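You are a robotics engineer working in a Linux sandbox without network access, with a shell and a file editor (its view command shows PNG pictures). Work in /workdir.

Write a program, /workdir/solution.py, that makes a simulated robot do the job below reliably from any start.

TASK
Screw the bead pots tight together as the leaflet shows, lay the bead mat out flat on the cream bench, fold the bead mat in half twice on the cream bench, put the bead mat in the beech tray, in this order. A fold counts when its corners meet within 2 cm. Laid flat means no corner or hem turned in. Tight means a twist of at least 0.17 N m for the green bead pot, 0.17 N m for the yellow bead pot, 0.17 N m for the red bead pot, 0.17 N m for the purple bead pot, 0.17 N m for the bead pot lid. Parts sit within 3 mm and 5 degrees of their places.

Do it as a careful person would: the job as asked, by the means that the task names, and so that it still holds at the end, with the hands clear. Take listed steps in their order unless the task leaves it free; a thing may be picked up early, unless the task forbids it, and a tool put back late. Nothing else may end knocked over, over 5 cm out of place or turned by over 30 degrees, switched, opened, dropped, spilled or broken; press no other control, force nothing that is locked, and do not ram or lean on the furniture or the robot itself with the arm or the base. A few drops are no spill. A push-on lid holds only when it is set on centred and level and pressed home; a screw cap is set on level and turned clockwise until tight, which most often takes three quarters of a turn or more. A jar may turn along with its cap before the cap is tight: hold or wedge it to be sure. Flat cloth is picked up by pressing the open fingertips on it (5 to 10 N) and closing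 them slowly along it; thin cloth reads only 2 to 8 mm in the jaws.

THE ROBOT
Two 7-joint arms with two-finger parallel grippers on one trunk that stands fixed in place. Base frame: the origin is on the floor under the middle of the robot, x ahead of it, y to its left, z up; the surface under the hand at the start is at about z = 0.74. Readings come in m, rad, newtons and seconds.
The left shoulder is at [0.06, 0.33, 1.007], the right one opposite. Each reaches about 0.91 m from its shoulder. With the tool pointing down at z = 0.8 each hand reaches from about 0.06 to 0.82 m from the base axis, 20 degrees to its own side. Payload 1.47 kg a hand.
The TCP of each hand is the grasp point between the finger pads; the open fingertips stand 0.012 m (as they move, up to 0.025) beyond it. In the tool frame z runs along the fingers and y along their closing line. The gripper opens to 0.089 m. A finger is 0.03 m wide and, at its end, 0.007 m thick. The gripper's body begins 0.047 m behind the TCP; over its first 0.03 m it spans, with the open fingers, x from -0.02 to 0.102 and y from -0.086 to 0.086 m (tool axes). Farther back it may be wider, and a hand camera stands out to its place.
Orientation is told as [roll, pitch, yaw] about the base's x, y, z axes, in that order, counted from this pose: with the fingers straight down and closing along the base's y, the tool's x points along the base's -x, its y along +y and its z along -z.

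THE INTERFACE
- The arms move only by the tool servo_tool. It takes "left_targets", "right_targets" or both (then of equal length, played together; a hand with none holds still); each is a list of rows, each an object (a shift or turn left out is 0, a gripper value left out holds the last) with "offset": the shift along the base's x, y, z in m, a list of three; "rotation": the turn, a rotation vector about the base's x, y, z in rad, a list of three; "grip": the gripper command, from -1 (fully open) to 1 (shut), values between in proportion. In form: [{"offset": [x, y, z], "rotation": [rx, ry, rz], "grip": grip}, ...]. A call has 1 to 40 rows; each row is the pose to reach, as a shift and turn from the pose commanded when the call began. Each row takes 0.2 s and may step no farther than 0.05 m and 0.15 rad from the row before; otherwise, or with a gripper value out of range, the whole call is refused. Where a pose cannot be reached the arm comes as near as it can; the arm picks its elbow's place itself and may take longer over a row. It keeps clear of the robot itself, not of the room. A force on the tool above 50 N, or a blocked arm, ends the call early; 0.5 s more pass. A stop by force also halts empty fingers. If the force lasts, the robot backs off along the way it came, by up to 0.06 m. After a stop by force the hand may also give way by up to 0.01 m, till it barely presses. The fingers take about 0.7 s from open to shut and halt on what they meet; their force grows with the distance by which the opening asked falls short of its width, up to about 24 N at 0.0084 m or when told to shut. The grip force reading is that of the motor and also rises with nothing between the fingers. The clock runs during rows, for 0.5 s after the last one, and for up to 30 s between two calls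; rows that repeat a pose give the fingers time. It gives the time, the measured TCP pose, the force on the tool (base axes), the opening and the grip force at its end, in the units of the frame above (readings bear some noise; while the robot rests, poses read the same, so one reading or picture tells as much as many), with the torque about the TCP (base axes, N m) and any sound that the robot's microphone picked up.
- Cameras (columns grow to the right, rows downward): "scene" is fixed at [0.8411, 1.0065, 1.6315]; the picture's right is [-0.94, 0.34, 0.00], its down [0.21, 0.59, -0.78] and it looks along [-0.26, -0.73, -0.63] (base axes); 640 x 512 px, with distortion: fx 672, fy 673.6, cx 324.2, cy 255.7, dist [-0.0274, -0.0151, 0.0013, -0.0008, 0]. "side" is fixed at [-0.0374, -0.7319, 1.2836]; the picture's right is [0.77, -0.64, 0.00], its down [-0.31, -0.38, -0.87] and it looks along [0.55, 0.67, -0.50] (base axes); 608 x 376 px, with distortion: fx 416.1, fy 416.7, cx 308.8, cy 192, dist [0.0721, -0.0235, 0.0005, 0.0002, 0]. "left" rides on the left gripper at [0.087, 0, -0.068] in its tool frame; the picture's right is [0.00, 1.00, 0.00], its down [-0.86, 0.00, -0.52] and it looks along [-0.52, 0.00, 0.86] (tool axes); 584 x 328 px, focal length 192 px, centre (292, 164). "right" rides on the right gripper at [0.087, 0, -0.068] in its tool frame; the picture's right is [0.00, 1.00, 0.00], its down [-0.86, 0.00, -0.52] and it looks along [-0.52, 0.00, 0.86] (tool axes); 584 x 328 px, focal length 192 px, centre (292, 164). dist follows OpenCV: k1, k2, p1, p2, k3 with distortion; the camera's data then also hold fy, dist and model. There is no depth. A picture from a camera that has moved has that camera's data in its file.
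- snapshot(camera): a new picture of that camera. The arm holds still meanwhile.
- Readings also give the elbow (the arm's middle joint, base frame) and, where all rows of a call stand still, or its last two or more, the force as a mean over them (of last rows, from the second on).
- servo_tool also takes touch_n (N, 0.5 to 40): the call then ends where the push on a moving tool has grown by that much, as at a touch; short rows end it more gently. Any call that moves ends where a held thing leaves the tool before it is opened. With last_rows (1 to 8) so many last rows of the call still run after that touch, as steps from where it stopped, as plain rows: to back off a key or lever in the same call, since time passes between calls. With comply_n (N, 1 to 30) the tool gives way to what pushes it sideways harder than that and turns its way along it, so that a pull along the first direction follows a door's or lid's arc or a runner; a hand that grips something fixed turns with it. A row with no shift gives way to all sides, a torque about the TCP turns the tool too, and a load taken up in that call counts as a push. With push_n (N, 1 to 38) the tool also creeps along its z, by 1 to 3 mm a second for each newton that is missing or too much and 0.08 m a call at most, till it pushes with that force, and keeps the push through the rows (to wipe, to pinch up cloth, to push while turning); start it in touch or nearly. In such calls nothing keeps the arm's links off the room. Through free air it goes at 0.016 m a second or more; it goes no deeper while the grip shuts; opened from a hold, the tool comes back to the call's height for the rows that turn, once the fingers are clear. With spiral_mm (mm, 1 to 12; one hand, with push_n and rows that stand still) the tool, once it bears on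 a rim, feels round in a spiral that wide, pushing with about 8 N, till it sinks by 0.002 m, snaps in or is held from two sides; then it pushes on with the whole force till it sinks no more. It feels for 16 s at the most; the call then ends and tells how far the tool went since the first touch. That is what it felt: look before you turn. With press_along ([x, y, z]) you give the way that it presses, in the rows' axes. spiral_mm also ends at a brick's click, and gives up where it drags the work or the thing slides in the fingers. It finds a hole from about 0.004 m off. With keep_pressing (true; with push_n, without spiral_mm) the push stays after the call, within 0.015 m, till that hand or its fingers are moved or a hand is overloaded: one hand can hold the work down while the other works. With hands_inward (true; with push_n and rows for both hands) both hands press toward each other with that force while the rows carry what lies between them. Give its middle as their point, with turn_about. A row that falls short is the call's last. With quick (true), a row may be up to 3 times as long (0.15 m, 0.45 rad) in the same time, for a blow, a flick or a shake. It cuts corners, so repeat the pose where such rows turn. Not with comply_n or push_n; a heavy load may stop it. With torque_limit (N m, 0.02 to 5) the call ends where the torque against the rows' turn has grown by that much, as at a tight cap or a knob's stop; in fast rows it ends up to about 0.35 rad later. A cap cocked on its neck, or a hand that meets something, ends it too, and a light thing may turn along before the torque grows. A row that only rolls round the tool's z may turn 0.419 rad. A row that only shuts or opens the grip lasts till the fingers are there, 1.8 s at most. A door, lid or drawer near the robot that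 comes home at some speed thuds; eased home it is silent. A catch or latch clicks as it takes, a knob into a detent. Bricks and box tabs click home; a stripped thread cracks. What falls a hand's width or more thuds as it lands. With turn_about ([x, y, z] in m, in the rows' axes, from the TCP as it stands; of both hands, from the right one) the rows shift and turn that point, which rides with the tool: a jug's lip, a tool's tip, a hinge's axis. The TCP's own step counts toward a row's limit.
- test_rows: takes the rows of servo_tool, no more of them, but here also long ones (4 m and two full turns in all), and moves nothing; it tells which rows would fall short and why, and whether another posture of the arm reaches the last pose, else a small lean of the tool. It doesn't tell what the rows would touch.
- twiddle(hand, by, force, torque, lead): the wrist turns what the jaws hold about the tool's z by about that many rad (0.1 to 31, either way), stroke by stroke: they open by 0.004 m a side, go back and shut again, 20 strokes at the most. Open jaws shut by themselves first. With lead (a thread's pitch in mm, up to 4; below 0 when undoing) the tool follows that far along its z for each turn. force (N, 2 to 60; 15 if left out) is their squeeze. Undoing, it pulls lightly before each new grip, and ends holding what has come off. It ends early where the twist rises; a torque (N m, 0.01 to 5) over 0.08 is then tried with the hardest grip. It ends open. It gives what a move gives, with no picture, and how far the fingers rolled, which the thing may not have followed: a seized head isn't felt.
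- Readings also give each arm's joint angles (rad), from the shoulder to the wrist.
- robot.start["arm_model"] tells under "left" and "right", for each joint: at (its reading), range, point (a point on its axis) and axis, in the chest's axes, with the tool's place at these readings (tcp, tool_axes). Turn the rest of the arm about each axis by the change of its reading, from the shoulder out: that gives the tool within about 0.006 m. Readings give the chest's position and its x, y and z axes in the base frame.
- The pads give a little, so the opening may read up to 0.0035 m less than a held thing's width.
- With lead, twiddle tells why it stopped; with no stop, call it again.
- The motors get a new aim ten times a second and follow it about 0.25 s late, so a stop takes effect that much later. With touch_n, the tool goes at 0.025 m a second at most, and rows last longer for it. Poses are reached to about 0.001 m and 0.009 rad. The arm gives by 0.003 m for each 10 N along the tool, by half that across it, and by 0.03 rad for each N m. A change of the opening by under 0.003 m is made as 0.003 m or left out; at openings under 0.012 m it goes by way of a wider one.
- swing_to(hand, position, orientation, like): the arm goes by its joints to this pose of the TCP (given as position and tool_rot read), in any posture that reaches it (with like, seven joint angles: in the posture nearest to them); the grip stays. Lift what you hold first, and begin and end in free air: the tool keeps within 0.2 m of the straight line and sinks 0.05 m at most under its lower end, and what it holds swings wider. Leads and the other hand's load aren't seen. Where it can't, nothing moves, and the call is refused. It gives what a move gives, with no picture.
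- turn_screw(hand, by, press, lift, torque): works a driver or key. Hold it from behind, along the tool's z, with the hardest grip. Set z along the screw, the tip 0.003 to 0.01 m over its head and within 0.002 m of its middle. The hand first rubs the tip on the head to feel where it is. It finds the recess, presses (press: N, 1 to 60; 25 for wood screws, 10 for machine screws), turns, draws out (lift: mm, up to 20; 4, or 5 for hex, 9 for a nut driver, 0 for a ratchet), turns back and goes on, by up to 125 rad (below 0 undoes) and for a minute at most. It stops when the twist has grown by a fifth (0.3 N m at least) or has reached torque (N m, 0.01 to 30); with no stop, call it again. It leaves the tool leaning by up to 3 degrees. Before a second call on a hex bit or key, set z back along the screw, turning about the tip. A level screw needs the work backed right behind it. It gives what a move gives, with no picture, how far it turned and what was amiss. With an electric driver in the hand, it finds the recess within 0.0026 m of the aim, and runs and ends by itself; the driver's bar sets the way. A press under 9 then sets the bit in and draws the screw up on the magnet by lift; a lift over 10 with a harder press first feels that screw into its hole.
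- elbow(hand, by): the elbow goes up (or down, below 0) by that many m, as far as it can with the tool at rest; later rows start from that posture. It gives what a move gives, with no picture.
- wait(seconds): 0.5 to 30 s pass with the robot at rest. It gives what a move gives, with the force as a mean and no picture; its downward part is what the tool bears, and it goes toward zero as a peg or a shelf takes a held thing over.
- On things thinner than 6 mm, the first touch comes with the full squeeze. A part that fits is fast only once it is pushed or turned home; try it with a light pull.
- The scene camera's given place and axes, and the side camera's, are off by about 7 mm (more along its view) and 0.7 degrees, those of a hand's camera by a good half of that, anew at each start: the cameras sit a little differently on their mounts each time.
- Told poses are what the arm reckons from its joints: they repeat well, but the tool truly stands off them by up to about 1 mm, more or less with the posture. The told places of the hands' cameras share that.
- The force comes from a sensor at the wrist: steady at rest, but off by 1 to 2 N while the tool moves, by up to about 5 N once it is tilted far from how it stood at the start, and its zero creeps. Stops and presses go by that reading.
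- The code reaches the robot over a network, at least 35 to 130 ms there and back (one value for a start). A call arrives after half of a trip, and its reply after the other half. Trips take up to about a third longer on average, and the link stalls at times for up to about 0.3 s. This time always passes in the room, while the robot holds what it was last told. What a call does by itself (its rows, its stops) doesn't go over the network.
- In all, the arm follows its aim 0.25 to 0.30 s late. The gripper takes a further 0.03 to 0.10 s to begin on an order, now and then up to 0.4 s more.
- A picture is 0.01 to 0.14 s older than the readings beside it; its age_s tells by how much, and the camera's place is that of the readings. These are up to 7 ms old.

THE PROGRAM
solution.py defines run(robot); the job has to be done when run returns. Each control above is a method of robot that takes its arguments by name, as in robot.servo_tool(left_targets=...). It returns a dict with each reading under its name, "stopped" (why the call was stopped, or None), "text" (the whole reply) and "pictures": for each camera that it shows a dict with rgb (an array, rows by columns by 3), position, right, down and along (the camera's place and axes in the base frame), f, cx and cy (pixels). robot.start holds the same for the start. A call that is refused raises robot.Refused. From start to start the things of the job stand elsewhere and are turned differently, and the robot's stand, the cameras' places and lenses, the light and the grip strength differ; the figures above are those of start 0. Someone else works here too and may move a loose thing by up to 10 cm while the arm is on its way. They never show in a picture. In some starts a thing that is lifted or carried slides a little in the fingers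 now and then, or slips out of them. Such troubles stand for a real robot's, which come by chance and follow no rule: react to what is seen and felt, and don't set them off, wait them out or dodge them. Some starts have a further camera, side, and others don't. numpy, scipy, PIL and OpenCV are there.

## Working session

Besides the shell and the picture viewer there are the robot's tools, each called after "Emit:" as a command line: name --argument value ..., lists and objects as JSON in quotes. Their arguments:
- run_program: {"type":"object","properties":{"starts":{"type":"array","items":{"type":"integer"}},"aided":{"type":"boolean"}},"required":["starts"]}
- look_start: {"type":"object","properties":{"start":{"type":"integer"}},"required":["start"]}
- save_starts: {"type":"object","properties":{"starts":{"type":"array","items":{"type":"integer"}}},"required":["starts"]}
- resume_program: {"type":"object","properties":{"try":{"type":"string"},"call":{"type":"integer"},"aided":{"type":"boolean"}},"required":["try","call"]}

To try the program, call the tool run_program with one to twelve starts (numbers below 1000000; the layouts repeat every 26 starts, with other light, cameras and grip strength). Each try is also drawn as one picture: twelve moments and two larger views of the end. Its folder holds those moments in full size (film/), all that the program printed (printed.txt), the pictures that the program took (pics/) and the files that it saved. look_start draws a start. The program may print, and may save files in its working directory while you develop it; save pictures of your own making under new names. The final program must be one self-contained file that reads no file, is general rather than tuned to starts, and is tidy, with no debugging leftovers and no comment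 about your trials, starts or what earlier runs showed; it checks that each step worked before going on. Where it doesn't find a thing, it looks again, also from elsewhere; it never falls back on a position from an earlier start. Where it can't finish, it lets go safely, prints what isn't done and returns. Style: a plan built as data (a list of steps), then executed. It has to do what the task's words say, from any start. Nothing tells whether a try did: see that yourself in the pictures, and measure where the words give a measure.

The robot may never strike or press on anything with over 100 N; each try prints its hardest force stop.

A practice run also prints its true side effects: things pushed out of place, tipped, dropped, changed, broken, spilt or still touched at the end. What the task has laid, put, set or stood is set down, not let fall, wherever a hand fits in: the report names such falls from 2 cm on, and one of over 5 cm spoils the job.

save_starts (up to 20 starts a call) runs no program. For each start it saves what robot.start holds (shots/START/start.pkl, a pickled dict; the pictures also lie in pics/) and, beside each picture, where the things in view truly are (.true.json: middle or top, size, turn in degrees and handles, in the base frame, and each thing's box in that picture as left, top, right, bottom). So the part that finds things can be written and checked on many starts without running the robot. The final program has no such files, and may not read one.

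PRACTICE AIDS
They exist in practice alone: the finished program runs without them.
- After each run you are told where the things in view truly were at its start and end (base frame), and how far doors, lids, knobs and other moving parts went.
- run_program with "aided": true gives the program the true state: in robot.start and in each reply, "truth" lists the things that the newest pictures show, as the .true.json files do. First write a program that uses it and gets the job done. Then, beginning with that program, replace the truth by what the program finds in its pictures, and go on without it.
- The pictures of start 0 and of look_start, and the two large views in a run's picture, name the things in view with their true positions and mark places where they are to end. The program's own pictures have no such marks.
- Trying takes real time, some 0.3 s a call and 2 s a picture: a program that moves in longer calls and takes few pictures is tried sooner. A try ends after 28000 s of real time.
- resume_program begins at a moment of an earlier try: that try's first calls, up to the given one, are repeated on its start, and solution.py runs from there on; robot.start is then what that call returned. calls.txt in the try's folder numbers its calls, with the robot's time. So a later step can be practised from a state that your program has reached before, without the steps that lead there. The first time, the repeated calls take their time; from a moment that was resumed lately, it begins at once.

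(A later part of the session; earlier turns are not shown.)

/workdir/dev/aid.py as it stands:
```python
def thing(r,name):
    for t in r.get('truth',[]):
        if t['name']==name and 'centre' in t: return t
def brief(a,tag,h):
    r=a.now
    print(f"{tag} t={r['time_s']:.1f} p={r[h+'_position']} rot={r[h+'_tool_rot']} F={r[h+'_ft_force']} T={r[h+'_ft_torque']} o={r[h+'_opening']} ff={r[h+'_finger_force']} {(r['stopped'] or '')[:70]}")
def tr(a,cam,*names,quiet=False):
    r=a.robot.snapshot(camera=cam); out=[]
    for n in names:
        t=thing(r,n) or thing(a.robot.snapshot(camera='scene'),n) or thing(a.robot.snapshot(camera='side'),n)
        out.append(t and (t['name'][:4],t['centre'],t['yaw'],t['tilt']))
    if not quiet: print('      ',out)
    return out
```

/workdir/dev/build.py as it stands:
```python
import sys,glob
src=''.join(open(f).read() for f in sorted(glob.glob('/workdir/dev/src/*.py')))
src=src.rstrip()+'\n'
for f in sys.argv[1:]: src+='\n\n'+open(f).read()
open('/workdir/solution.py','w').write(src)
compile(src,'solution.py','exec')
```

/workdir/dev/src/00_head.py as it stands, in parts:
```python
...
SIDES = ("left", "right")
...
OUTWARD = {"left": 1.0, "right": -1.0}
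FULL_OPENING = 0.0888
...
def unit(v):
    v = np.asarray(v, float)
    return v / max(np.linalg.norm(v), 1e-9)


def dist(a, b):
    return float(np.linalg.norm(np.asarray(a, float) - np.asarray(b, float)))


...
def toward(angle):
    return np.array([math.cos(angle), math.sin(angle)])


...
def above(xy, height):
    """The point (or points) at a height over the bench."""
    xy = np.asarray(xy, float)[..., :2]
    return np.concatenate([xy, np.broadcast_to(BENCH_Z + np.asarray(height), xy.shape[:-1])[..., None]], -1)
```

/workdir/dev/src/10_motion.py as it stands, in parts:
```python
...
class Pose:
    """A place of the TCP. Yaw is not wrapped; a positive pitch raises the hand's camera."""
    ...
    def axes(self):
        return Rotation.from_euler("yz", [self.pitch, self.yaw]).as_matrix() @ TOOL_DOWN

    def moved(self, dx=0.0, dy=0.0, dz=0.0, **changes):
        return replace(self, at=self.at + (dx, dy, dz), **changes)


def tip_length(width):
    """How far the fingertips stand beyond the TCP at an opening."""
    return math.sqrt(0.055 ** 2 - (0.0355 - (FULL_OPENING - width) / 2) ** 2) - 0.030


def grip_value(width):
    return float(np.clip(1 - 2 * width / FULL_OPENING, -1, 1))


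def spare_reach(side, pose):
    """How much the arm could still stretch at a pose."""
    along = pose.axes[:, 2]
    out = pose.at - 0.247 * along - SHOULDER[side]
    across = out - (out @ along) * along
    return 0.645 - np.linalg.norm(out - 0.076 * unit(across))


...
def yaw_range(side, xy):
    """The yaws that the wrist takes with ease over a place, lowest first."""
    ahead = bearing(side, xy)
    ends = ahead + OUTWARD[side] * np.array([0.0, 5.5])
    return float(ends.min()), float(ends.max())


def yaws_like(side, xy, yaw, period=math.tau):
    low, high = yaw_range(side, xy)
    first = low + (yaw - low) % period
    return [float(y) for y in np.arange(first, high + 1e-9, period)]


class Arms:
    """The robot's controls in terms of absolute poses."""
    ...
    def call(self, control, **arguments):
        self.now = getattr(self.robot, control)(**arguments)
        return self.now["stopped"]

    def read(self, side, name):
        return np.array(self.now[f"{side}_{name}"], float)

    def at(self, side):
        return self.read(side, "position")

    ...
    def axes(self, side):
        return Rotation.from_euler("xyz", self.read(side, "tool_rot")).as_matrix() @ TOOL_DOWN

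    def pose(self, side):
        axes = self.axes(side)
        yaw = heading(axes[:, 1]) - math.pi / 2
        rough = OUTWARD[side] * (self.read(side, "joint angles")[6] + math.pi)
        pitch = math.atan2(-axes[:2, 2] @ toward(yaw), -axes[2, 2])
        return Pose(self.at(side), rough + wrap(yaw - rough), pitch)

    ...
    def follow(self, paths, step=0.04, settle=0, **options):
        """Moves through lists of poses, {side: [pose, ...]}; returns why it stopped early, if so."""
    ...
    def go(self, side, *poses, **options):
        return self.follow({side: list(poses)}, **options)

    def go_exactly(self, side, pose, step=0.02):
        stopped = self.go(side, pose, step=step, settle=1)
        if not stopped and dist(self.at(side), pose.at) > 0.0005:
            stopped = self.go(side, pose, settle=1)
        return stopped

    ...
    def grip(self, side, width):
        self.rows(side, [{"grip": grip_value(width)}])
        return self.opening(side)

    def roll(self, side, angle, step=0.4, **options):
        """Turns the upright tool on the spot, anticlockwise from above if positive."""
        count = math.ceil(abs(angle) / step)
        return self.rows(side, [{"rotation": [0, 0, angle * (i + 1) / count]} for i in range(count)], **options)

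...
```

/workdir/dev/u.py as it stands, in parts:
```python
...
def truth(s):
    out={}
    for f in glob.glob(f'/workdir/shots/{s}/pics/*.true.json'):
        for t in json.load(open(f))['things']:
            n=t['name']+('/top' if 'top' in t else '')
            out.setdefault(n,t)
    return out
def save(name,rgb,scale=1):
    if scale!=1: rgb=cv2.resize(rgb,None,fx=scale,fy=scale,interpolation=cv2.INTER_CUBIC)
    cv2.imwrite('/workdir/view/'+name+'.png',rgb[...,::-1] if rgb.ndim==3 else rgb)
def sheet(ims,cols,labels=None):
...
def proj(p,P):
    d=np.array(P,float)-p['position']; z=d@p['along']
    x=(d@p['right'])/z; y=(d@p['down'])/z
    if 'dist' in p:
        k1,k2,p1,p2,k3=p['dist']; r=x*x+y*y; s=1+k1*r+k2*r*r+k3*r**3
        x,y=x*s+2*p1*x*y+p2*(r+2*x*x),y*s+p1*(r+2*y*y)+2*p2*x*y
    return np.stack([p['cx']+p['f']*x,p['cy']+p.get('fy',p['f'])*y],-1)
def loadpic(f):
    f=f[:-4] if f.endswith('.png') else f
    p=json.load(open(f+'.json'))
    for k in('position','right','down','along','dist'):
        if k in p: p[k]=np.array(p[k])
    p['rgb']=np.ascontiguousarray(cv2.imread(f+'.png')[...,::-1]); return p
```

Emit:
run_program --starts '[22]' --aided true

```text
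start 22: the program ran to its end; ended at 168 s after 99 calls; force stops 0; side effects: none; picture: runs/009_start22/film.png
truly, at the start (base frame, m): blue bead pot middle [0.556, -0.064, 0.756], turned 85.0 degrees; green bead pot middle [0.535, -0.203, 0.756], turned 103.0 degrees; yellow bead pot middle [0.604, 0.233, 0.756], turned -150.0 degrees; red bead pot middle [0.469, -0.09, 0.756], turned 167.0 degrees; purple bead pot middle [0.525, 0.021, 0.756], turned -99.0 degrees; bead pot lid middle [0.536, 0.145, 0.747], turned -20.0 degrees; bead mat middle [0.373, 0.22, 0.755], its own corners [[0.402, 0.361, 0.742], [0.403, 0.237, 0.742], [0.378, 0.174, 0.778], [0.469, 0.24, 0.741]], 31% lying open; cream bench top [0.537, -0.09, 0.74], turned -90.0 degrees; beech tray top [0.418, -0.386, 0.745], turned -90.0 degrees; bead pot leaflet middle [0.73, -0.076, 0.873], turned -90.0 degrees; beech tray middle [0.418, -0.386, 0.752], turned -90.0 degrees
truly, at the end (base frame, m): blue bead pot middle [0.401, -0.167, 0.765], turned 36.0 degrees; green bead pot middle [0.417, -0.188, 0.765], turned -144.0 degrees; yellow bead pot middle [0.432, -0.209, 0.765], turned 36.0 degrees; red bead pot middle [0.447, -0.231, 0.765], turned -144.0 degrees; purple bead pot middle [0.577, -0.086, 0.756], turned 80.0 degrees; bead pot lid middle [0.577, -0.086, 0.775], turned -139.0 degrees; bead mat middle [0.373, 0.22, 0.755], its own corners [[0.402, 0.361, 0.742], [0.403, 0.237, 0.742], [0.378, 0.174, 0.778], [0.469, 0.24, 0.741]], 31% lying open; cream bench top [0.537, -0.09, 0.74], turned -90.0 degrees; beech tray top [0.418, -0.386, 0.745], turned -90.0 degrees; bead pot leaflet middle [0.738, -0.076, 0.873], turned -89.0 degrees; beech tray middle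 [0.418, -0.386, 0.752], turned -90.0 degrees
[0.556, -0.064, 0.756], 27.0), ('gre', [0.556, -0.064, 0.782], -174.0)]
yellow bead pot touch t=55.0 p=[0.5563, -0.064, 0.8263] rot=[0.002, 0.0, -1.604] F=[0.3, 0.1, -0.2] T=[-0.08, -0.07, 0.0] o=0.0499 ff=26.3 stopped in row 5 (left hand): the force on the tool changed by as much
turn t=58.3 p=[0.5574, -0.0662, 0.8244] rot=[-0.004, -0.009, 0.171] F=[0.7, -1.2, 6.7] T=[-0.03, 0.07, 0.03] o=0.0499 ff=26.2 
turn2 t=66.9 p=[0.5567, -0.068, 0.8218] rot=[-0.004, -0.004, 0.777] F=[-2.7, -0.9, 12.0] T=[0.07, 0.27, 0.1] o=0.0497 ff=25.8 
[('blu', [0.556, -0.065, 0.756], -32.0), ('gre', [0.556, -0.065, 0.782], 127.0), ('yel', [0.556, -0.065, 0.808], 2.0)]
red bead pot touch t=85.5 p=[0.5556, -0.0654, 0.8529] rot=[0.0, 0.002, -1.609] F=[-0.2, 0.4, -0.1] T=[-0.08, -0.05, 0.0] o=0.0497 ff=26.1 stopped in row 5 (left hand): the force on the tool changed by as much
turn t=89.0 p=[0.5578, -0.0672, 0.8511] rot=[-0.007, -0.005, 0.176] F=[1.2, -0.2, 8.9] T=[0.03, 0.13, 0.04] o=0.0497 ff=26.0 
turn2 t=98.8 p=[0.5565, -0.0685, 0.8501] rot=[-0.007, 0.003, 0.78] F=[-2.6, -0.5, 12.6] T=[0.21, 0.26, 0.11] o=0.0499 ff=25.9 
[('blu', [0.556, -0.066, 0.756], -88.0), ('gre', [0.556, -0.066, 0.782], 70.0), ('yel', [0.556, -0.066, 0.808], -55.0), ('red', [0.556, -0.066, 0.834], -156.0)]
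purple bead pot touch t=119.3 p=[0.5561, -0.0659, 0.8697] rot=[0.0, 0.0, -1.606] F=[-0.5, 0.0, -0.9] T=[-0.01, -0.07, 0.0] o=0.0497 ff=25.4 
turn t=122.5 p=[0.557, -0.0658, 0.8122] rot=[0.002, 0.002, 0.169] F=[0.0, 0.3, -0.9] T=[-0.05, 0.0, 0.01] o=0.0497 ff=25.3 
turn2 t=129.6 p=[0.5589, -0.0686, 0.7959] rot=[-0.009, 0.0, 0.768] F=[-0.5, 0.5, 11.8] T=[0.03, 0.02, 0.09] o=0.0 ff=19.9 
[('blu', [0.401, -0.167, 0.765], 36.0), ('gre', [0.417, -0.188, 0.765], -144.0), ('yel', [0.432, -0.209, 0.765], 36.0), ('red', [0.447, -0.231, 0.765], -144.0), ('pur', [0.574, -0.084, 0.756], 84.0)]
bead pot lid touch t=151.9 p=[0.5738, -0.0847, 0.891] rot=[0.003, -0.004, -1.608] F=[0.0, 0.1, 0.0] T=[-0.02, -0.01, 0.0] o=0.0499 ff=25.3 
turn t=155.3 p=[0.5734, -0.084, 0.8347] rot=[0.004, -0.004, 0.175] F=[-0.2, 0.4, -0.2] T=[-0.05, -0.03, 0.0] o=0.0499 ff=25.9 
turn2 t=162.1 p=[0.5755, -0.0861, 0.8064] rot=[-0.005, -0.004, 0.772] F=[-1.9, 1.9, 12.6] T=[-0.07, 0.1, 0.03] o=0.0 ff=19.7 
[('blu', [0.401, -0.167, 0.765], 36.0), ('gre', [0.417, -0.188, 0.765], -144.0), ('yel', [0.432, -0.209, 0.765], 36.0), ('red', [0.447, -0.231, 0.765], -144.0), ('pur', [0.577, -0.086, 0.756], 80.0), ('bea', [0.577, -0.086, 0.775], -139.0)]
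```

```bash
cd /workdir; sed -n '50,64p' runs/009_start22/calls.txt | cut -c1-150; grep -o '"name": "bead pot leaflet".*' shots/22/pics/*scene.true.json | cut -c1-300; python3 - <<'E'
import sys; sys.path.insert(0,'dev')
from u import *
for s in range(40):
    t=truth(s); b=t['cream bench/top']['top']
    l=t.get('bead pot leaflet')
    if l: print(s, np.round(np.array(l['centre'])-b,3), l['size'], l['yaw'], end=' | ')
E
grep -h "truly" -r runs/*/printed.txt | head -1 | cut -c1-100
```

```text
50 90.3 s servo_tool
51 91.5 s servo_tool
52 92.5 s servo_tool
53 94.8 s servo_tool
54 96.5 s servo_tool
55 98.8 s servo_tool
56 100.0 s servo_tool
57 101.0 s servo_tool
58 102.0 s servo_tool
59 102.1 s snapshot
60 102.2 s snapshot
61 104.6 s servo_tool
62 106.3 s servo_tool
63 107.3 s servo_tool
64 109.1 s servo_tool
"name": "bead pot leaflet", "centre": [0.73, -0.076, 0.873], "size": [0.42, 0.193, 0.265], "yaw": -90.0, "tilt": 0, "foot_top_z": [0.74, 1.005], "box": [420, 162, 588, 456]}, {"name": "beech tray", "centre": [0.418, -0.386, 0.752], "size": [0.23, 0.26, 0.025], "yaw": -90.0, "tilt": 0, "foot_top_z": 
0 [0.194 0.    0.133] [0.42, 0.193, 0.265] -90.0 | 6 [0.194 0.    0.133] [0.42, 0.193, 0.265] -90.0 | 7 [0.191 0.016 0.133] [0.42, 0.193, 0.265] -89.0 | 8 [0.194 0.    0.133] [0.42, 0.193, 0.265] -90.0 | 9 [ 0.184 -0.032  0.133] [0.42, 0.193, 0.265] -92.0 | 11 [0.194 0.    0.133] [0.42, 0.193, 0.265] -90.0 | 17 [0.194 0.    0.133] [0.42, 0.193, 0.265] -90.0 | 18 [0.194 0.    0.133] [0.42, 0.193, 0.265] -90.0 | 19 [0.194 0.    0.133] [0.42, 0.193, 0.265] -90.0 | 21 [ 0.19  -0.015  0.133] [0.42, 0.193, 0.265] -89.0 | 22 [0.193 0.014 0.133] [0.42, 0.193, 0.265] -90.0 | 24 [ 0.194 -0.019  0.133] [0.42, 0.193, 0.265] -91.0 | 25 [ 0.176 -0.075  0.133] [0.42, 0.193, 0.265] -88.0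 | 32 [0.194 0.    0.133] [0.42, 0.193, 0.265] -90.0 | 33 [0.191 0.016 0.133] [0.42, 0.193, 0.265] -89.0 | 34 [0.194 0.    0.133] [0.42, 0.193, 0.265] -90.0 | 35 [ 0.184 -0.032  0.133] [0.42, 0.193, 0.265] -92.0 | 36 [0.191 0.013 0.133] [0.42, 0.193, 0.265] -92.0 | 37 [0.194 0.    0.133] [0.42, 0.193, 0.265] -90.0 | 
```

```bash
cd /workdir; cat > dev/exp.py <<'E'
N=['blue bead pot','green bead pot','yellow bead pot','red bead pot']
def show(robot):
    out={}
    for cam in('scene','side'):
        for t in robot.snapshot(camera=cam).get('truth',[]):
            if 'centre' in t: out[t['name']]=t
    print('    ',[(q[:3],out[q]['centre'],out[q]['yaw'],out[q]['tilt']) for q in N if q in out])
def run(robot):
    a=Arms(robot); a.call('wait',seconds=.5)
    S=np.array([.556,-.066]); top=.026*3
    z=tip_length(.05)+.008
    HY=math.radians(80); HP=-math.radians(78)
    # holder: pitch>0 raises camera; fingers point along -toward(yaw)
    yaw=HY-math.pi; d=toward(HY)
    hold=Pose(above(S-.010*d,.060),yaw,-HP,FULL_OPENING)
    print(hold.axes.round(2), spare_reach('right',hold))
    pre=replace(hold,at=hold.at+np.r_[-.07*d,.015])
    a.go('right',Pose(above(S-.22*d,.2),yaw,0)); brief(a,'yawed','right')
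    a.go('right',replace(pre,at=above(S-.12*d,.13)),step=.03); brief(a,'pitched','right'); print(a.read('right','joint angles'),a.read('right','elbow'))
    ly=HY+math.pi
    ly=min(yaws_like('left',S,HY+math.pi),key=lambda y:abs(y-3))
    print('ly',ly,yaw_range('left',S))
    a.go('left',Pose(above(S,top+z+.04),ly,0,.07)); a.go_exactly('left',Pose(above(S,top+z),ly)); a.grip('left',0); brief(a,'lid','left')
    a.go('right',pre,step=.02); brief(a,'pre','right')
    a.go_exactly('right',hold); brief(a,'hold','right')
    show(robot)
    lift=.060+.015+.002*5-.026+.000
    a.go_exactly('left',Pose(above(S,top+z+lift),ly),step=.01); brief(a,'lifted','left'); 
    a.grip('right',0); brief(a,'gripped','right'); brief(a,'','left'); show(robot); robot.snapshot(camera='right')
    for k in range(7):
        a.roll('left',-.4,.1); brief(a,'turn','left'); brief(a,'    ','right'); 
        if k%2: show(robot)
        print(a.now['text'][-150:] if 'crack' in a.now['text'] else '')
E
python3 dev/build.py dev/aid.py dev/exp.py
```

```text
(no output)
```

Emit:
resume_program --try "runs/009_start22" --call 58 --aided true

```text
start 22: the program ran to its end; ended at 139 s after 30 calls; force stops 0; side effects: bm pot blue is still touched; bm pot red is still touched; picture: runs/010_start22/film.png
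truly, at the start (base frame, m): blue bead pot middle [0.556, -0.064, 0.756], turned 85.0 degrees; green bead pot middle [0.535, -0.203, 0.756], turned 103.0 degrees; yellow bead pot middle [0.604, 0.233, 0.756], turned -150.0 degrees; red bead pot middle [0.469, -0.09, 0.756], turned 167.0 degrees; purple bead pot middle [0.525, 0.021, 0.756], turned -99.0 degrees; bead pot lid middle [0.536, 0.145, 0.747], turned -20.0 degrees; bead mat middle [0.373, 0.22, 0.755], its own corners [[0.402, 0.361, 0.742], [0.403, 0.237, 0.742], [0.378, 0.174, 0.778], [0.469, 0.24, 0.741]], 31% lying open; cream bench top [0.537, -0.09, 0.74], turned -90.0 degrees; beech tray top [0.418, -0.386, 0.745], turned -90.0 degrees; bead pot leaflet middle [0.73, -0.076, 0.873], turned -90.0 degrees; beech tray middle [0.418, -0.386, 0.752], turned -90.0 degrees
truly, at the end (base frame, m): blue bead pot middle [0.555, -0.073, 0.815], turned -167.0 degrees; green bead pot middle [0.555, -0.071, 0.841], turned -31.0 degrees; yellow bead pot middle [0.555, -0.069, 0.867], turned -179.0 degrees; red bead pot middle [0.555, -0.067, 0.893], turned 58.0 degrees; purple bead pot middle [0.525, 0.021, 0.756], turned -99.0 degrees; bead pot lid middle [0.536, 0.145, 0.747], turned -20.0 degrees; bead mat middle [0.373, 0.22, 0.755], its own corners [[0.402, 0.361, 0.742], [0.403, 0.237, 0.742], [0.378, 0.174, 0.778], [0.469, 0.24, 0.741]], 31% lying open; cream bench top [0.537, -0.09, 0.74], turned -90.0 degrees; beech tray top [0.418, -0.386, 0.745], turned -90.0 degrees; bead pot leaflet middle [0.73, -0.076, 0.873], turned -90.0 degrees; beech tray middle [0.418, -0.386, 0.752], turned -90.0 degrees
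.0 
     [('blu', [0.557, -0.065, 0.815], -88.0, 1), ('gre', [0.556, -0.065, 0.841], 70.0, 1), ('yel', [0.556, -0.065, 0.867], -55.0, 1), ('red', [0.556, -0.065, 0.894], -156.0, 1)]
turn t=129.6 p=[0.5561, -0.0653, 0.9072] rot=[0.005, 0.0, -2.138] F=[0.7, 0.5, -3.3] T=[0.15, -0.05, 0.21] o=0.0499 ff=25.5 
     t=129.6 p=[0.5542, -0.0758, 0.8001] rot=[0.003, 1.365, -1.75] F=[-1.1, -0.3, 0.2] T=[-0.03, -0.01, -0.26] o=0.0497 ff=26.2 

turn t=131.1 p=[0.5562, -0.0655, 0.9072] rot=[0.005, 0.002, -2.538] F=[0.9, 1.6, -3.2] T=[0.18, -0.02, 0.31] o=0.0499 ff=25.7 
     t=131.1 p=[0.5543, -0.0759, 0.8003] rot=[0.007, 1.365, -1.75] F=[-1.1, -1.2, 0.1] T=[0.11, -0.09, -0.33] o=0.0497 ff=25.8 
     [('blu', [0.557, -0.065, 0.815], -89.0, 1), ('gre', [0.557, -0.065, 0.841], 55.0, 1), ('yel', [0.556, -0.065, 0.867], -86.0, 1), ('red', [0.556, -0.065, 0.893], 159.0, 1)]

turn t=132.7 p=[0.5564, -0.0652, 0.907] rot=[0.007, 0.0, -2.934] F=[0.5, 1.1, -3.5] T=[0.17, -0.11, 0.48] o=0.0499 ff=25.9 
     t=132.7 p=[0.5544, -0.076, 0.8003] rot=[0.004, 1.365, -1.758] F=[-1.1, -0.9, 0.5] T=[0.01, 0.0, -0.53] o=0.0497 ff=26.1 

turn t=134.3 p=[0.5553, -0.0679, 0.9075] rot=[0.023, 0.002, 2.955] F=[-0.3, -3.7, -4.1] T=[-0.37, 0.03, 0.69] o=0.0499 ff=25.9 
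     t=134.3 p=[0.5541, -0.0737, 0.8007] rot=[0.017, 1.367, -1.749] F=[-0.8, 4.4, 1.2] T=[-0.04, -0.11, -0.79] o=0.0497 ff=25.0 
     [('blu', [0.555, -0.07, 0.815], -111.0, 2), ('gre', [0.555, -0.069, 0.841], 25.0, 2), ('yel', [0.555, -0.069, 0.868], -123.0, 2), ('red', [0.555, -0.068, 0.894], 114.0, 2)]

turn t=135.9 p=[0.5557, -0.0675, 0.9082] rot=[0.016, 0.007, 2.546] F=[0.0, -3.1, -3.5] T=[-0.4, 0.01, 0.44] o=0.0497 ff=24.6 
     t=135.9 p=[0.5538, -0.0735, 0.8005] rot=[0.014, 1.368, -1.745] F=[-1.1, 3.6, 0.5] T=[0.04, -0.11, -0.53] o=0.0497 ff=25.8 

turn t=137.3 p=[0.5557, -0.0678, 0.9081] rot=[0.007, 0.01, 2.15] F=[1.3, -2.8, -3.4] T=[-0.26, -0.03, 0.52] o=0.0497 ff=25.3 
     t=137.3 p=[0.5539, -0.0744, 0.8005] rot=[0.018, 1.367, -1.747] F=[-1.8, 3.2, 0.8] T=[-0.02, -0.11, -0.58] o=0.0497 ff=26.1 
     [('blu', [0.555, -0.07, 0.815], -145.0, 2), ('gre', [0.555, -0.069, 0.841], -9.0, 2), ('yel', [0.555, -0.068, 0.867], -157.0, 2), ('red', [0.555, -0.067, 0.893], 80.0, 2)]

turn t=138.9 p=[0.5553, -0.0677, 0.9078] rot=[0.007, 0.015, 1.751] F=[0.8, -2.9, -3.0] T=[-0.27, -0.02, 0.61] o=0.0497 ff=25.9 
     t=138.9 p=[0.5538, -0.0745, 0.8] rot=[0.023, 1.365, -1.744] F=[-1.4, 3.4, 0.0] T=[-0.06, -0.14, -0.64] o=0.0497 ff=25.6
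```

```bash
cd /workdir; head -22 runs/010_start22/printed.txt | cut -c1-220; ls runs/010_start22/pics; python3 - <<'E'
import sys; sys.path.insert(0,'dev')
from u import *
fs=sorted(glob.glob('runs/010_start22/pics/*.png'))
sc=[f for f in fs if 'scene' in f]; sd=[f for f in fs if 'side' in f]; rt=[f for f in fs if 'right' in f]
ims=[]
for f in (sc[-4],sd[-4]):
    p=loadpic(f); c=proj(p,[.556,-.12,.84]).astype(int); ims.append(cv2.resize(p['rgb'][max(0,c[1]-100):c[1]+100,max(0,c[0]-120):c[0]+120],None,fx=2,fy=2))
ims.append(loadpic(rt[-1])['rgb'][:,52:532])
save('s',sheet(ims,3))
E
```

```text
[[ 0.04  0.98  0.17]
 [ 0.2  -0.17  0.96]
 [ 0.98  0.   -0.21]] 0.23927053774122636
yawed t=105.2 p=[0.5178, -0.2831, 0.9407] rot=[0.002, -0.003, -1.747] F=[-0.1, -0.8, 0.0] T=[0.1, 0.01, -0.02] o=0.0704 ff=0.0 
pitched t=108.8 p=[0.5344, -0.1851, 0.8693] rot=[0.014, 1.36, -1.728] F=[-0.6, 0.5, -0.4] T=[0.03, -0.03, -0.06] o=0.0883 ff=0.1 
[ 1.721 -1.415 -1.824  2.316  0.031  0.506 -1.792] [ 0.1541 -0.6109  1.0392]
ly 4.537856055185257 (-0.6737566905728806, 4.826243309427119)
lid t=118.9 p=[0.556, -0.0664, 0.8483] rot=[-0.005, 0.002, -1.747] F=[0.1, -0.2, 0.2] T=[0.03, -0.02, 0.0] o=0.0499 ff=25.3 
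pre t=120.3 p=[0.5422, -0.145, 0.8154] rot=[0.002, 1.368, -1.74] F=[-0.7, 0.2, -0.5] T=[0.04, -0.04, -0.07] o=0.0883 ff=0.1 
hold t=123.9 p=[0.5541, -0.0758, 0.8003] rot=[0.0, 1.367, -1.747] F=[-0.7, 0.4, -0.4] T=[0.02, -0.03, -0.07] o=0.0883 ff=0.0 
     [('blu', [0.556, -0.066, 0.756], -88.0, 0), ('gre', [0.556, -0.066, 0.782], 70.0, 0), ('yel', [0.556, -0.066, 0.808], -55.0, 0), ('red', [0.556, -0.066, 0.834], -156.0, 0)]
lifted t=126.2 p=[0.556, -0.0657, 0.9075] rot=[0.007, 0.002, -1.745] F=[-0.2, 0.3, -2.8] T=[-0.04, -0.03, 0.0] o=0.0499 ff=26.3 
gripped t=127.9 p=[0.5542, -0.0756, 0.8001] rot=[0.003, 1.368, -1.745] F=[-0.2, -0.4, -0.4] T=[0.06, -0.06, -0.08] o=0.0497 ff=26.0 
 t=127.9 p=[0.5558, -0.0655, 0.9074] rot=[0.005, 0.003, -1.746] F=[-0.4, 1.0, -2.5] T=[0.04, 0.03, 0.0] o=0.0499 ff=26.0 
     [('blu', [0.557, -0.065, 0.815], -88.0, 1), ('gre', [0.556, -0.065, 0.841], 70.0, 1), ('yel', [0.556, -0.065, 0.867], -55.0, 1), ('red', [0.556, -0.065, 0.894], -156.0, 1)]
turn t=129.6 p=[0.5561, -0.0653, 0.9072] rot=[0.005, 0.0, -2.138] F=[0.7, 0.5, -3.3] T=[0.15, -0.05, 0.21] o=0.0499 ff=25.5 
     t=129.6 p=[0.5542, -0.0758, 0.8001] rot=[0.003, 1.365, -1.75] F=[-1.1, -0.3, 0.2] T=[-0.03, -0.01, -0.26] o=0.0497 ff=26.2 

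turn t=131.1 p=[0.5562, -0.0655, 0.9072] rot=[0.005, 0.002, -2.538] F=[0.9, 1.6, -3.2] T=[0.18, -0.02, 0.31] o=0.0499 ff=25.7 
     t=131.1 p=[0.5543, -0.0759, 0.8003] rot=[0.007, 1.365, -1.75] F=[-1.1, -1.2, 0.1] T=[0.11, -0.09, -0.33] o=0.0497 ff=25.8 
     [('blu', [0.557, -0.065, 0.815], -89.0, 1), ('gre', [0.557, -0.065, 0.841], 55.0, 1), ('yel', [0.556, -0.065, 0.867], -86.0, 1), ('red', [0.556, -0.065, 0.893], 159.0, 1)]

089_scene.json
089_scene.png
090_side.json
090_side.png
093_scene.json
093_scene.png
094_side.json
094_side.png
095_right.json
095_right.png
098_scene.json
098_scene.png
099_side.json
099_side.png
102_scene.json
102_scene.png
103_side.json
103_side.png
106_scene.json
106_scene.png
107_side.json
107_side.png
```

View /workdir/view/s.png

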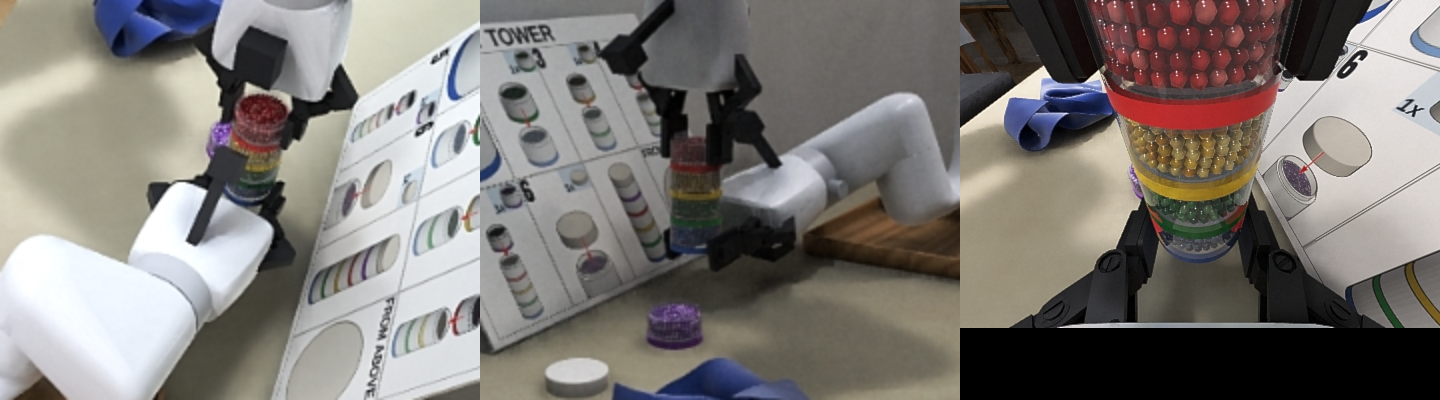

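```bash
cd /workdir; cat > dev/cl.py <<'E'
def mat(a):
    for cam in('scene','side','left','right'):
        r=a.robot.snapshot(camera=cam)
        t=thing(r,'bead mat')
        if t: return t
def C(a,tag=''):
    t=mat(a); c=np.array(t['own_corners']); print(tag,'corners',(c-[0,0,.74]).round(3).tolist(),'open',t['lies_open'],'top',round(t['top_z']-.74,3),'t',a.now['time_s']); return c
def pinch(a,goals,w=.04):
    """goals {side:(xy,yaw)}"""
    a.follow({s:[Pose(above(p,.07),y,0,w)] for s,(p,y) in goals.items()})
    a.follow({s:[Pose(above(p,tip_length(w)+.012),y,0,w)] for s,(p,y) in goals.items()},settle=1)
    for s,(p,y) in goals.items():
        a.go(s,Pose(above(p,tip_length(w)-.006),y),step=.004,touch_n=4)
    n=8; g0=grip_value(w)
    a.call('servo_tool',push_n=7,**{s+'_targets':[{'grip':g0+(1-g0)*(i+1)/n} for i in range(n)]+[{'grip':1}] for s in goals})
    for s in goals: brief(a,'pinched',s)
def ortho(p,c,half=.3,px=.0015):
    n=int(2*half/px); u=(np.arange(n)-n/2)*px
    P=np.stack([c[0]-u[:,None]+0*u,c[1]-u[None,:]+0*u[:,None],np.full((n,n),.742)],-1)
    d=P-p['position']; z=d@p['along']
    return cv2.remap(p['rgb'],(p['cx']+p['f']*(d@p['right'])/z).astype('f'),(p['cy']+p['f']*(d@p['down'])/z).astype('f'),cv2.INTER_LINEAR)
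COUNT=[0]
def top(a,h,c,tag,z=.25):
    a.go(h,Pose(above(c+np.array([.03,0]),z),0,.4))
    r=a.robot.snapshot(camera=h); p=r['pictures'][h]
    im=ortho(p,c); t=thing(r,'bead mat')
    for k,q in enumerate(t['own_corners']):
        cv2.putText(im,str(k),(int(200-(q[1]-c[1])/.0015)-4,int(200-(q[0]-c[0])/.0015)+4),0,.45,(255,60,0),1)
    COUNT[0]+=1; cv2.imwrite(f'o{COUNT[0]:02d}_{tag}.png',im[40:360,:,::-1])
    c=np.array(t['own_corners']); print(tag,'corners',(c-[0,0,.74]).round(3).tolist(),'open',t['lies_open'],'top',round(t['top_z']-.74,3),'t',a.now['time_s']); return c
E
cat > dev/exp.py <<'E'
def run(robot):
    a=Arms(robot); a.call('wait',seconds=.5)
    z=tip_length(.05)+.008
    a.follow({'right':[Pose(np.array([.33,-.35,1.]),0)]})
    for P,h,Q in (((.556,-.066),.078,(.68,.44)),((.525,.021),0,(.75,.33)),((.536,.145),-.005,(.74,.23)),((.604,.233),None,None)):
        if h is None: break
        a.go('left',Pose(above(P,.2),1.0,0,.07),Pose(above(P,z+h),1.0),settle=1); a.grip('left',0)
        a.go('left',Pose(above(P,z+h+.05),1.0),Pose(above(Q,z+h+.05),1.0),Pose(above(Q,z+h+.002),1.0),settle=1); a.grip('left',.07)
        a.go('left',Pose(above(Q,.25),1.0))
    c=top(a,'left',np.array([.4,.2]),'start')
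    a.call('wait',seconds=.5)
E
python3 dev/build.py dev/aid.py dev/cl.py dev/exp.py
```

```text
(no output)
```

Emit:
resume_program --try "runs/009_start22" --call 58 --aided true

```text
start 22: the program ran to its end; ended at 145 s after 20 calls; force stops 0; side effects: none; picture: runs/011_start22/film.png
truly, at the start (base frame, m): blue bead pot middle [0.556, -0.064, 0.756], turned 85.0 degrees; green bead pot middle [0.535, -0.203, 0.756], turned 103.0 degrees; yellow bead pot middle [0.604, 0.233, 0.756], turned -150.0 degrees; red bead pot middle [0.469, -0.09, 0.756], turned 167.0 degrees; purple bead pot middle [0.525, 0.021, 0.756], turned -99.0 degrees; bead pot lid middle [0.536, 0.145, 0.747], turned -20.0 degrees; bead mat middle [0.373, 0.22, 0.755], its own corners [[0.402, 0.361, 0.742], [0.403, 0.237, 0.742], [0.378, 0.174, 0.778], [0.469, 0.24, 0.741]], 31% lying open; cream bench top [0.537, -0.09, 0.74], turned -90.0 degrees; beech tray top [0.418, -0.386, 0.745], turned -90.0 degrees; bead pot leaflet middle [0.73, -0.076, 0.873], turned -90.0 degrees; beech tray middle [0.418, -0.386, 0.752], turned -90.0 degrees
truly, at the end (base frame, m): blue bead pot middle [0.679, 0.44, 0.756], turned -87.0 degrees; green bead pot middle [0.679, 0.44, 0.782], turned 71.0 degrees; yellow bead pot middle [0.679, 0.44, 0.808], turned -54.0 degrees; red bead pot middle [0.679, 0.44, 0.834], turned -155.0 degrees; purple bead pot middle [0.749, 0.331, 0.756], turned -98.0 degrees; bead pot lid middle [0.739, 0.229, 0.747], turned -21.0 degrees; bead mat middle [0.373, 0.22, 0.755], its own corners [[0.402, 0.361, 0.742], [0.403, 0.237, 0.742], [0.378, 0.174, 0.778], [0.469, 0.24, 0.741]], 31% lying open; cream bench top [0.537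, -0.09, 0.74], turned -90.0 degrees; beech tray top [0.418, -0.386, 0.745], turned -90.0 degrees; beech tray middle [0.418, -0.386, 0.752], turned -90.0 degrees; bead pot leaflet middle [0.73, -0.076, 0.873], turned -90.0 degrees
start corners [[0.402, 0.361, 0.002], [0.403, 0.237, 0.002], [0.378, 0.174, 0.038], [0.469, 0.24, 0.001]] open 0.31 top 0.046 t 143.4
```

```bash
cd /workdir; tail -2 runs/011_start22/calls.txt; cat > dev/exp.py <<'E'
def run(robot):
    a=Arms(robot); a.call('wait',seconds=.5)
    c=C(a,'start'); M=np.array([.43,.05])
    p=c[0][:2]+.018*unit(c.mean(0)[:2]-c[0][:2])
    pinch(a,{'left':(p,0.)})
    a.go('left',Pose(above(p,.12),0),step=.02); a.go('left',Pose(above((.40,.0),.45),0)); C(a,'hung')
    a.go('left',Pose(above((.42,-.10),.37),0),Pose(above((.42,.22),.03),0),Pose(above((.42,.27),.03),0),step=.03)
    c=top(a,'right',M,'dragged')
    p=c[2][:2]+.018*unit(c[0][:2]-c[2][:2])
    pinch(a,{'right':(p,0.)})
    d=dist(a.at('left')[:2],a.at('right')[:2]); print('d',d)
    for w in(.30,.32,.335,.345):
        a.follow({'left':[Pose(above((.42,.05+w/2),.26),0)],'right':[Pose(above((.42,.05-w/2),.26),0)]},step=.02,settle=2); brief(a,f'w{w}','left'); brief(a,'','right')
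    C(a,'diag'); w=.335
    a.follow({s:[Pose(above((x,.05+OUTWARD[s]*w/2),h),0) for x,h in((.54,.22),(.36,.035),(.32,.03))] for s in SIDES},step=.03)
    a.follow({s:[a.pose(s).moved(width=.03),a.pose(s).moved(width=.03),a.pose(s).moved(dz=.12,dy=OUTWARD[s]*.1,width=.03)] for s in SIDES})
    a.go('left',Pose(np.array([.33,.42,1.]),0))
    c=top(a,'right',M,'M')
    a.call('wait',seconds=.5)
E
python3 dev/build.py dev/aid.py dev/cl.py dev/exp.py
```

```text
77 143.5 s snapshot
78 144.6 s wait
```

Emit:
resume_program --try "runs/011_start22" --call 78 --aided true

```text
start 22: the program ran to its end; ended at 177 s after 29 calls; force stops 0; side effects: none; picture: runs/012_start22/film.png
truly, at the start (base frame, m): blue bead pot middle [0.556, -0.064, 0.756], turned 85.0 degrees; green bead pot middle [0.535, -0.203, 0.756], turned 103.0 degrees; yellow bead pot middle [0.604, 0.233, 0.756], turned -150.0 degrees; red bead pot middle [0.469, -0.09, 0.756], turned 167.0 degrees; purple bead pot middle [0.525, 0.021, 0.756], turned -99.0 degrees; bead pot lid middle [0.536, 0.145, 0.747], turned -20.0 degrees; bead mat middle [0.373, 0.22, 0.755], its own corners [[0.402, 0.361, 0.742], [0.403, 0.237, 0.742], [0.378, 0.174, 0.778], [0.469, 0.24, 0.741]], 31% lying open; cream bench top [0.537, -0.09, 0.74], turned -90.0 degrees; beech tray top [0.418, -0.386, 0.745], turned -90.0 degrees; bead pot leaflet middle [0.73, -0.076, 0.873], turned -90.0 degrees; beech tray middle [0.418, -0.386, 0.752], turned -90.0 degrees
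truly, at the end (base frame, m): blue bead pot middle [0.679, 0.44, 0.756], turned -87.0 degrees; green bead pot middle [0.679, 0.44, 0.782], turned 71.0 degrees; yellow bead pot middle [0.679, 0.44, 0.808], turned -54.0 degrees; red bead pot middle [0.679, 0.44, 0.834], turned -155.0 degrees; purple bead pot middle [0.749, 0.331, 0.756], turned -98.0 degrees; bead pot lid middle [0.739, 0.229, 0.747], turned -21.0 degrees; bead mat middle [0.373, 0.22, 0.755], its own corners [[0.402, 0.361, 0.742], [0.403, 0.237, 0.742], [0.378, 0.174, 0.778], [0.469, 0.24, 0.741]], 31% lying open; cream bench top [0.537, -0.09, 0.74], turned -90.0 degrees; beech tray top [0.418, -0.386, 0.745], turned -90.0 degrees; bead pot leaflet middle [0.73, -0.076, 0.873], turned -90.0 degrees
start corners [[0.402, 0.361, 0.002], [0.403, 0.237, 0.002], [0.378, 0.174, 0.038], [0.469, 0.24, 0.001]] open 0.31 top 0.046 t 145.7
pinched t=152.2 p=[0.7037, 0.229, 0.9805] rot=[0.031, 0.059, 0.862] F=[0.0, 0.4, 0.0] T=[-0.06, 0.01, 0.0] o=0.0299 ff=0.1 
hung corners [[0.402, 0.361, 0.002], [0.403, 0.237, 0.002], [0.378, 0.174, 0.038], [0.469, 0.24, 0.001]] open 0.31 top 0.046 t 153.8
dragged corners [[0.402, 0.361, 0.002], [0.403, 0.237, 0.002], [0.378, 0.174, 0.038], [0.469, 0.24, 0.001]] open 0.31 top 0.046 t 158.1
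pinched t=165.3 p=[0.3921, 0.1673, 0.806] rot=[0.005, 0.075, 0.0] F=[-0.3, 0.1, 0.1] T=[0.0, -0.04, 0.0] o=0.0 ff=21.0 
d 0.31500006349205706
w0.3 t=166.3 p=[0.7018, 0.2243, 0.9842] rot=[0.035, 0.066, 0.845] F=[-0.1, 0.1, -0.3] T=[-0.02, -0.01, 0.01] o=0.0299 ff=0.0 
 t=166.3 p=[0.3926, 0.1519, 0.8174] rot=[0.0, 0.063, 0.0] F=[-0.4, 0.1, -0.1] T=[-0.01, -0.05, 0.0] o=0.0 ff=21.3 
w0.32 t=167.2 p=[0.7008, 0.2241, 0.9854] rot=[0.026, 0.072, 0.834] F=[-0.1, 0.0, -0.1] T=[-0.01, -0.01, 0.0] o=0.0299 ff=0.1 
 t=167.2 p=[0.3939, 0.1359, 0.8275] rot=[0.0, 0.065, 0.0] F=[-0.3, 0.2, 0.0] T=[-0.02, -0.03, 0.0] o=0.0 ff=21.4 
w0.335 t=168.2 p=[0.7009, 0.2238, 0.9854] rot=[0.028, 0.07, 0.834] F=[0.2, 0.0, -0.1] T=[-0.01, 0.02, 0.0] o=0.0299 ff=0.0 
 t=168.2 p=[0.3962, 0.1208, 0.8389] rot=[-0.005, 0.058, -0.002] F=[-0.4, 0.1, 0.0] T=[-0.01, -0.06, 0.0] o=0.0 ff=21.3 
w0.345 t=169.1 p=[0.7008, 0.2242, 0.9855] rot=[0.026, 0.07, 0.836] F=[0.1, -0.3, -0.2] T=[0.04, 0.02, 0.0] o=0.0299 ff=0.1 
 t=169.1 p=[0.3972, 0.1041, 0.8491] rot=[0.005, 0.054, 0.0] F=[-0.1, 0.2, -0.1] T=[-0.01, 0.01, 0.01] o=0.0 ff=21.5 
diag corners [[0.402, 0.361, 0.002], [0.403, 0.237, 0.002], [0.378, 0.174, 0.038], [0.469, 0.24, 0.001]] open 0.31 top 0.046 t 169.1
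M corners [[0.402, 0.361, 0.002], [0.403, 0.237, 0.002], [0.378, 0.174, 0.038], [0.469, 0.24, 0.001]] open 0.31 top 0.046 t 176.2
```

```bash
cd /workdir; tail -32 runs/012_start22/calls.txt | cut -c1-150 | head -14; python3 - <<'E'
import sys; sys.path.insert(0,'dev')
from u import *
im=cv2.imread('runs/012_start22/film.png')[...,::-1]; print(im.shape)
fs=sorted(glob.glob('runs/012_start22/film/*')); print(fs)
save('s',sheet([cv2.resize(cv2.imread(f)[...,::-1],None,fx=.6,fy=.6,interpolation=cv2.INTER_AREA) for f in fs[-4:]],4))
E
```

```text
76 143.4 s servo_tool
77 143.5 s snapshot
78 144.6 s wait
79 145.7 s wait
80 145.7 s snapshot
81 147.2 s servo_tool
82 148.0 s servo_tool
83 148.8 s servo_tool
84 149.9 s servo_tool
85 150.9 s servo_tool
86 152.2 s servo_tool
87 153.0 s servo_tool
88 153.8 s servo_tool
89 153.9 s snapshot
(1000, 1280, 3)
['runs/012_start22/film/00_101s.png', 'runs/012_start22/film/01_108s.png', 'runs/012_start22/film/02_114s.png', 'runs/012_start22/film/03_122s.png', 'runs/012_start22/film/04_131s.png', 'runs/012_start22/film/05_139s.png', 'runs/012_start22/film/06_146s.png', 'runs/012_start22/film/07_154s.png', 'runs/012_start22/film/08_154s.png', 'runs/012_start22/film/09_163s.png', 'runs/012_start22/film/10_169s.png', 'runs/012_start22/film/11_177s.png']
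```

View /workdir/view/s.png

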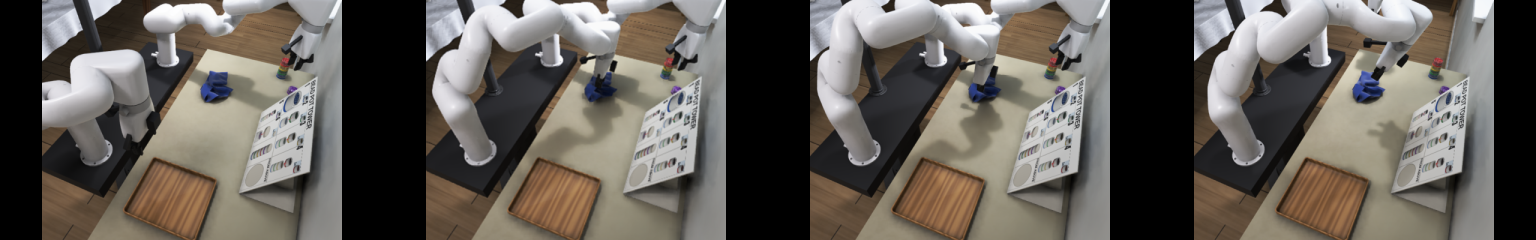

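```bash
cd /workdir; cp dev/exp.py dev/exp1.py; cat > dev/exp.py <<'E'
def run(robot):
    a=Arms(robot); a.call('wait',seconds=.5)
    brief(a,'now','left'); print(a.read('left','joint angles'),a.pose('left'))
    print(a.go('left',Pose(above((.4,.3),.2),0))); print(a.now['text'][:900]); brief(a,'now','left')
    print(a.go('left',a.pose('left').moved(dx=-.1))); brief(a,'now','left'); print(a.read('left','joint angles'))
    print(a.go('left',Pose(above((.4,.3),.2),0),step=.02)); brief(a,'now','left'); print(a.read('left','joint angles'))
E
python3 dev/build.py dev/aid.py dev/cl.py dev/exp.py
```

```text
(no output)
```

Emit:
resume_program --try "runs/011_start22" --call 78 --aided true

```text
start 22: the program ran to its end; ended at 148 s after 4 calls; force stops 0; side effects: none; picture: runs/013_start22/film.png
truly, at the start (base frame, m): blue bead pot middle [0.556, -0.064, 0.756], turned 85.0 degrees; green bead pot middle [0.535, -0.203, 0.756], turned 103.0 degrees; yellow bead pot middle [0.604, 0.233, 0.756], turned -150.0 degrees; red bead pot middle [0.469, -0.09, 0.756], turned 167.0 degrees; purple bead pot middle [0.525, 0.021, 0.756], turned -99.0 degrees; bead pot lid middle [0.536, 0.145, 0.747], turned -20.0 degrees; bead mat middle [0.373, 0.22, 0.755], its own corners [[0.402, 0.361, 0.742], [0.403, 0.237, 0.742], [0.378, 0.174, 0.778], [0.469, 0.24, 0.741]], 31% lying open; cream bench top [0.537, -0.09, 0.74], turned -90.0 degrees; beech tray top [0.418, -0.386, 0.745], turned -90.0 degrees; bead pot leaflet middle [0.73, -0.076, 0.873], turned -90.0 degrees; beech tray middle [0.418, -0.386, 0.752], turned -90.0 degrees
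truly, at the end (base frame, m): blue bead pot middle [0.679, 0.44, 0.756], turned -87.0 degrees; green bead pot middle [0.679, 0.44, 0.782], turned 71.0 degrees; yellow bead pot middle [0.679, 0.44, 0.808], turned -54.0 degrees; red bead pot middle [0.679, 0.44, 0.834], turned -155.0 degrees; purple bead pot middle [0.749, 0.331, 0.756], turned -98.0 degrees; bead pot lid middle [0.739, 0.229, 0.747], turned -21.0 degrees; bead mat middle [0.373, 0.22, 0.755], its own corners [[0.402, 0.361, 0.742], [0.403, 0.237, 0.742], [0.378, 0.174, 0.778], [0.469, 0.24, 0.741]], 31% lying open; cream bench top [0.537, -0.09, 0.74], turned -90.0 degrees; beech tray top [0.418, -0.386, 0.745], turned -90.0 degrees; beech tray middle [0.418, -0.386, 0.752], turned -90.0 degrees; bead pot leaflet middle [0.73, -0.076, 0.873], turned -90.0 degrees
now t=145.7 p=[0.7057, 0.2267, 0.9907] rot=[0.016, 0.047, 0.89] F=[0.0, 0.1, -0.2] T=[-0.01, 0.0, 0.01] o=0.0699 ff=0.1 
[ 0.169  1.264  0.333 -0.063 -0.304  1.976 -2.091] Pose(at=array([0.7057, 0.2267, 0.9907]), yaw=np.float64(0.8892482128187753), pitch=0.047012003066993144, width=None)
None
time_s: 146.5
left_position: [0.7057, 0.2267, 0.9906]
left_tool_rot: [0.016, 0.047, 0.881]
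left_ft_force: [-0.1, 0.0, -0.1]
left_ft_torque: [0.0, -0.01, 0.01]
left_opening: 0.0699
left_finger_force: 0.1
left_joint angles: [0.169, 1.262, 0.332, -0.061, -0.304, 1.976, -2.1]
left_elbow: [0.3469, 0.264, 1.0488]
left hand out of reach, approached as far as the arm can: row 1 (row 1: joint 4 at its end (1 is at the shoulder); short by 0.039 m and 0.105 rad)
right_position: [0.3293, -0.3508, 0.9998]
right_tool_rot: [0.002, 0.002, -0.002]
right_ft_force: [-0.2, -0.2, 0.1]
right_ft_torque: [0.04, -0.02, 0.01]
right_opening: 0.0704
right_finger_force: 0.1
right_joint angles: [1.183, -1.229, -0.775, 2.489, -0.726, 1.712, -2.4]
right_elbow: [-0.005, -0.5881, 1.141]
left joints allow a turn about the tool's z of: [0.873, -5.061]
chest position: [0.0002, 0.0, 1.0069]
chest axes: [[1.0, 0.0, 0.0], [0.0
now t=146.5 p=[0.7057, 0.2267, 0.9906] rot=[0.016, 0.047, 0.881] F=[-0.1, 0.0, -0.1] T=[0.0, -0.01, 0.01] o=0.0699 ff=0.1 
None
now t=147.3 p=[0.7048, 0.2266, 0.9915] rot=[0.016, 0.047, 0.881] F=[-0.1, 0.1, -0.4] T=[-0.01, -0.02, 0.0] o=0.0699 ff=0.1 
[ 0.171  1.264  0.332 -0.068 -0.304  1.979 -2.1  ]
None
now t=148.2 p=[0.7044, 0.2272, 0.9912] rot=[0.019, 0.056, 0.881] F=[0.0, 0.1, -0.2] T=[-0.02, 0.0, 0.0] o=0.0699 ff=0.1 
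[ 0.166  1.255  0.335 -0.051 -0.3    1.979 -2.098]
```

```bash
cd /workdir; python3 - <<'E'
s=open('dev/exp1.py').read()
s=s.replace("    c=C(a,'start');","    a.call('swing_to',hand='left',position=[.42,.3,.95],orientation=[0,0,0],like=[1.333,-0.456,-0.925,2.229,-0.382,1.223,-2.545]); brief(a,'swing','left'); print(a.read('left','joint angles'))\n    c=C(a,'start');")
open('dev/exp.py','w').write(s)
E
python3 dev/build.py dev/aid.py dev/cl.py dev/exp.py
cat > dev/oo.py <<'E'
import sys
from u import *
d=glob.glob(f'/workdir/runs/{sys.argv[1]}*')[0]; sc=float(sys.argv[2]) if len(sys.argv)>2 else 1
fs=sorted(glob.glob(d+'/o*.png'))
ims=[cv2.resize(cv2.imread(f)[...,::-1],None,fx=sc,fy=sc,interpolation=cv2.INTER_AREA) for f in fs]
save('s',sheet(ims,min(len(ims),max(1,1500//ims[0].shape[1])),[os.path.basename(f)[:-4] for f in fs]))
E
```

```text
(no output)
```

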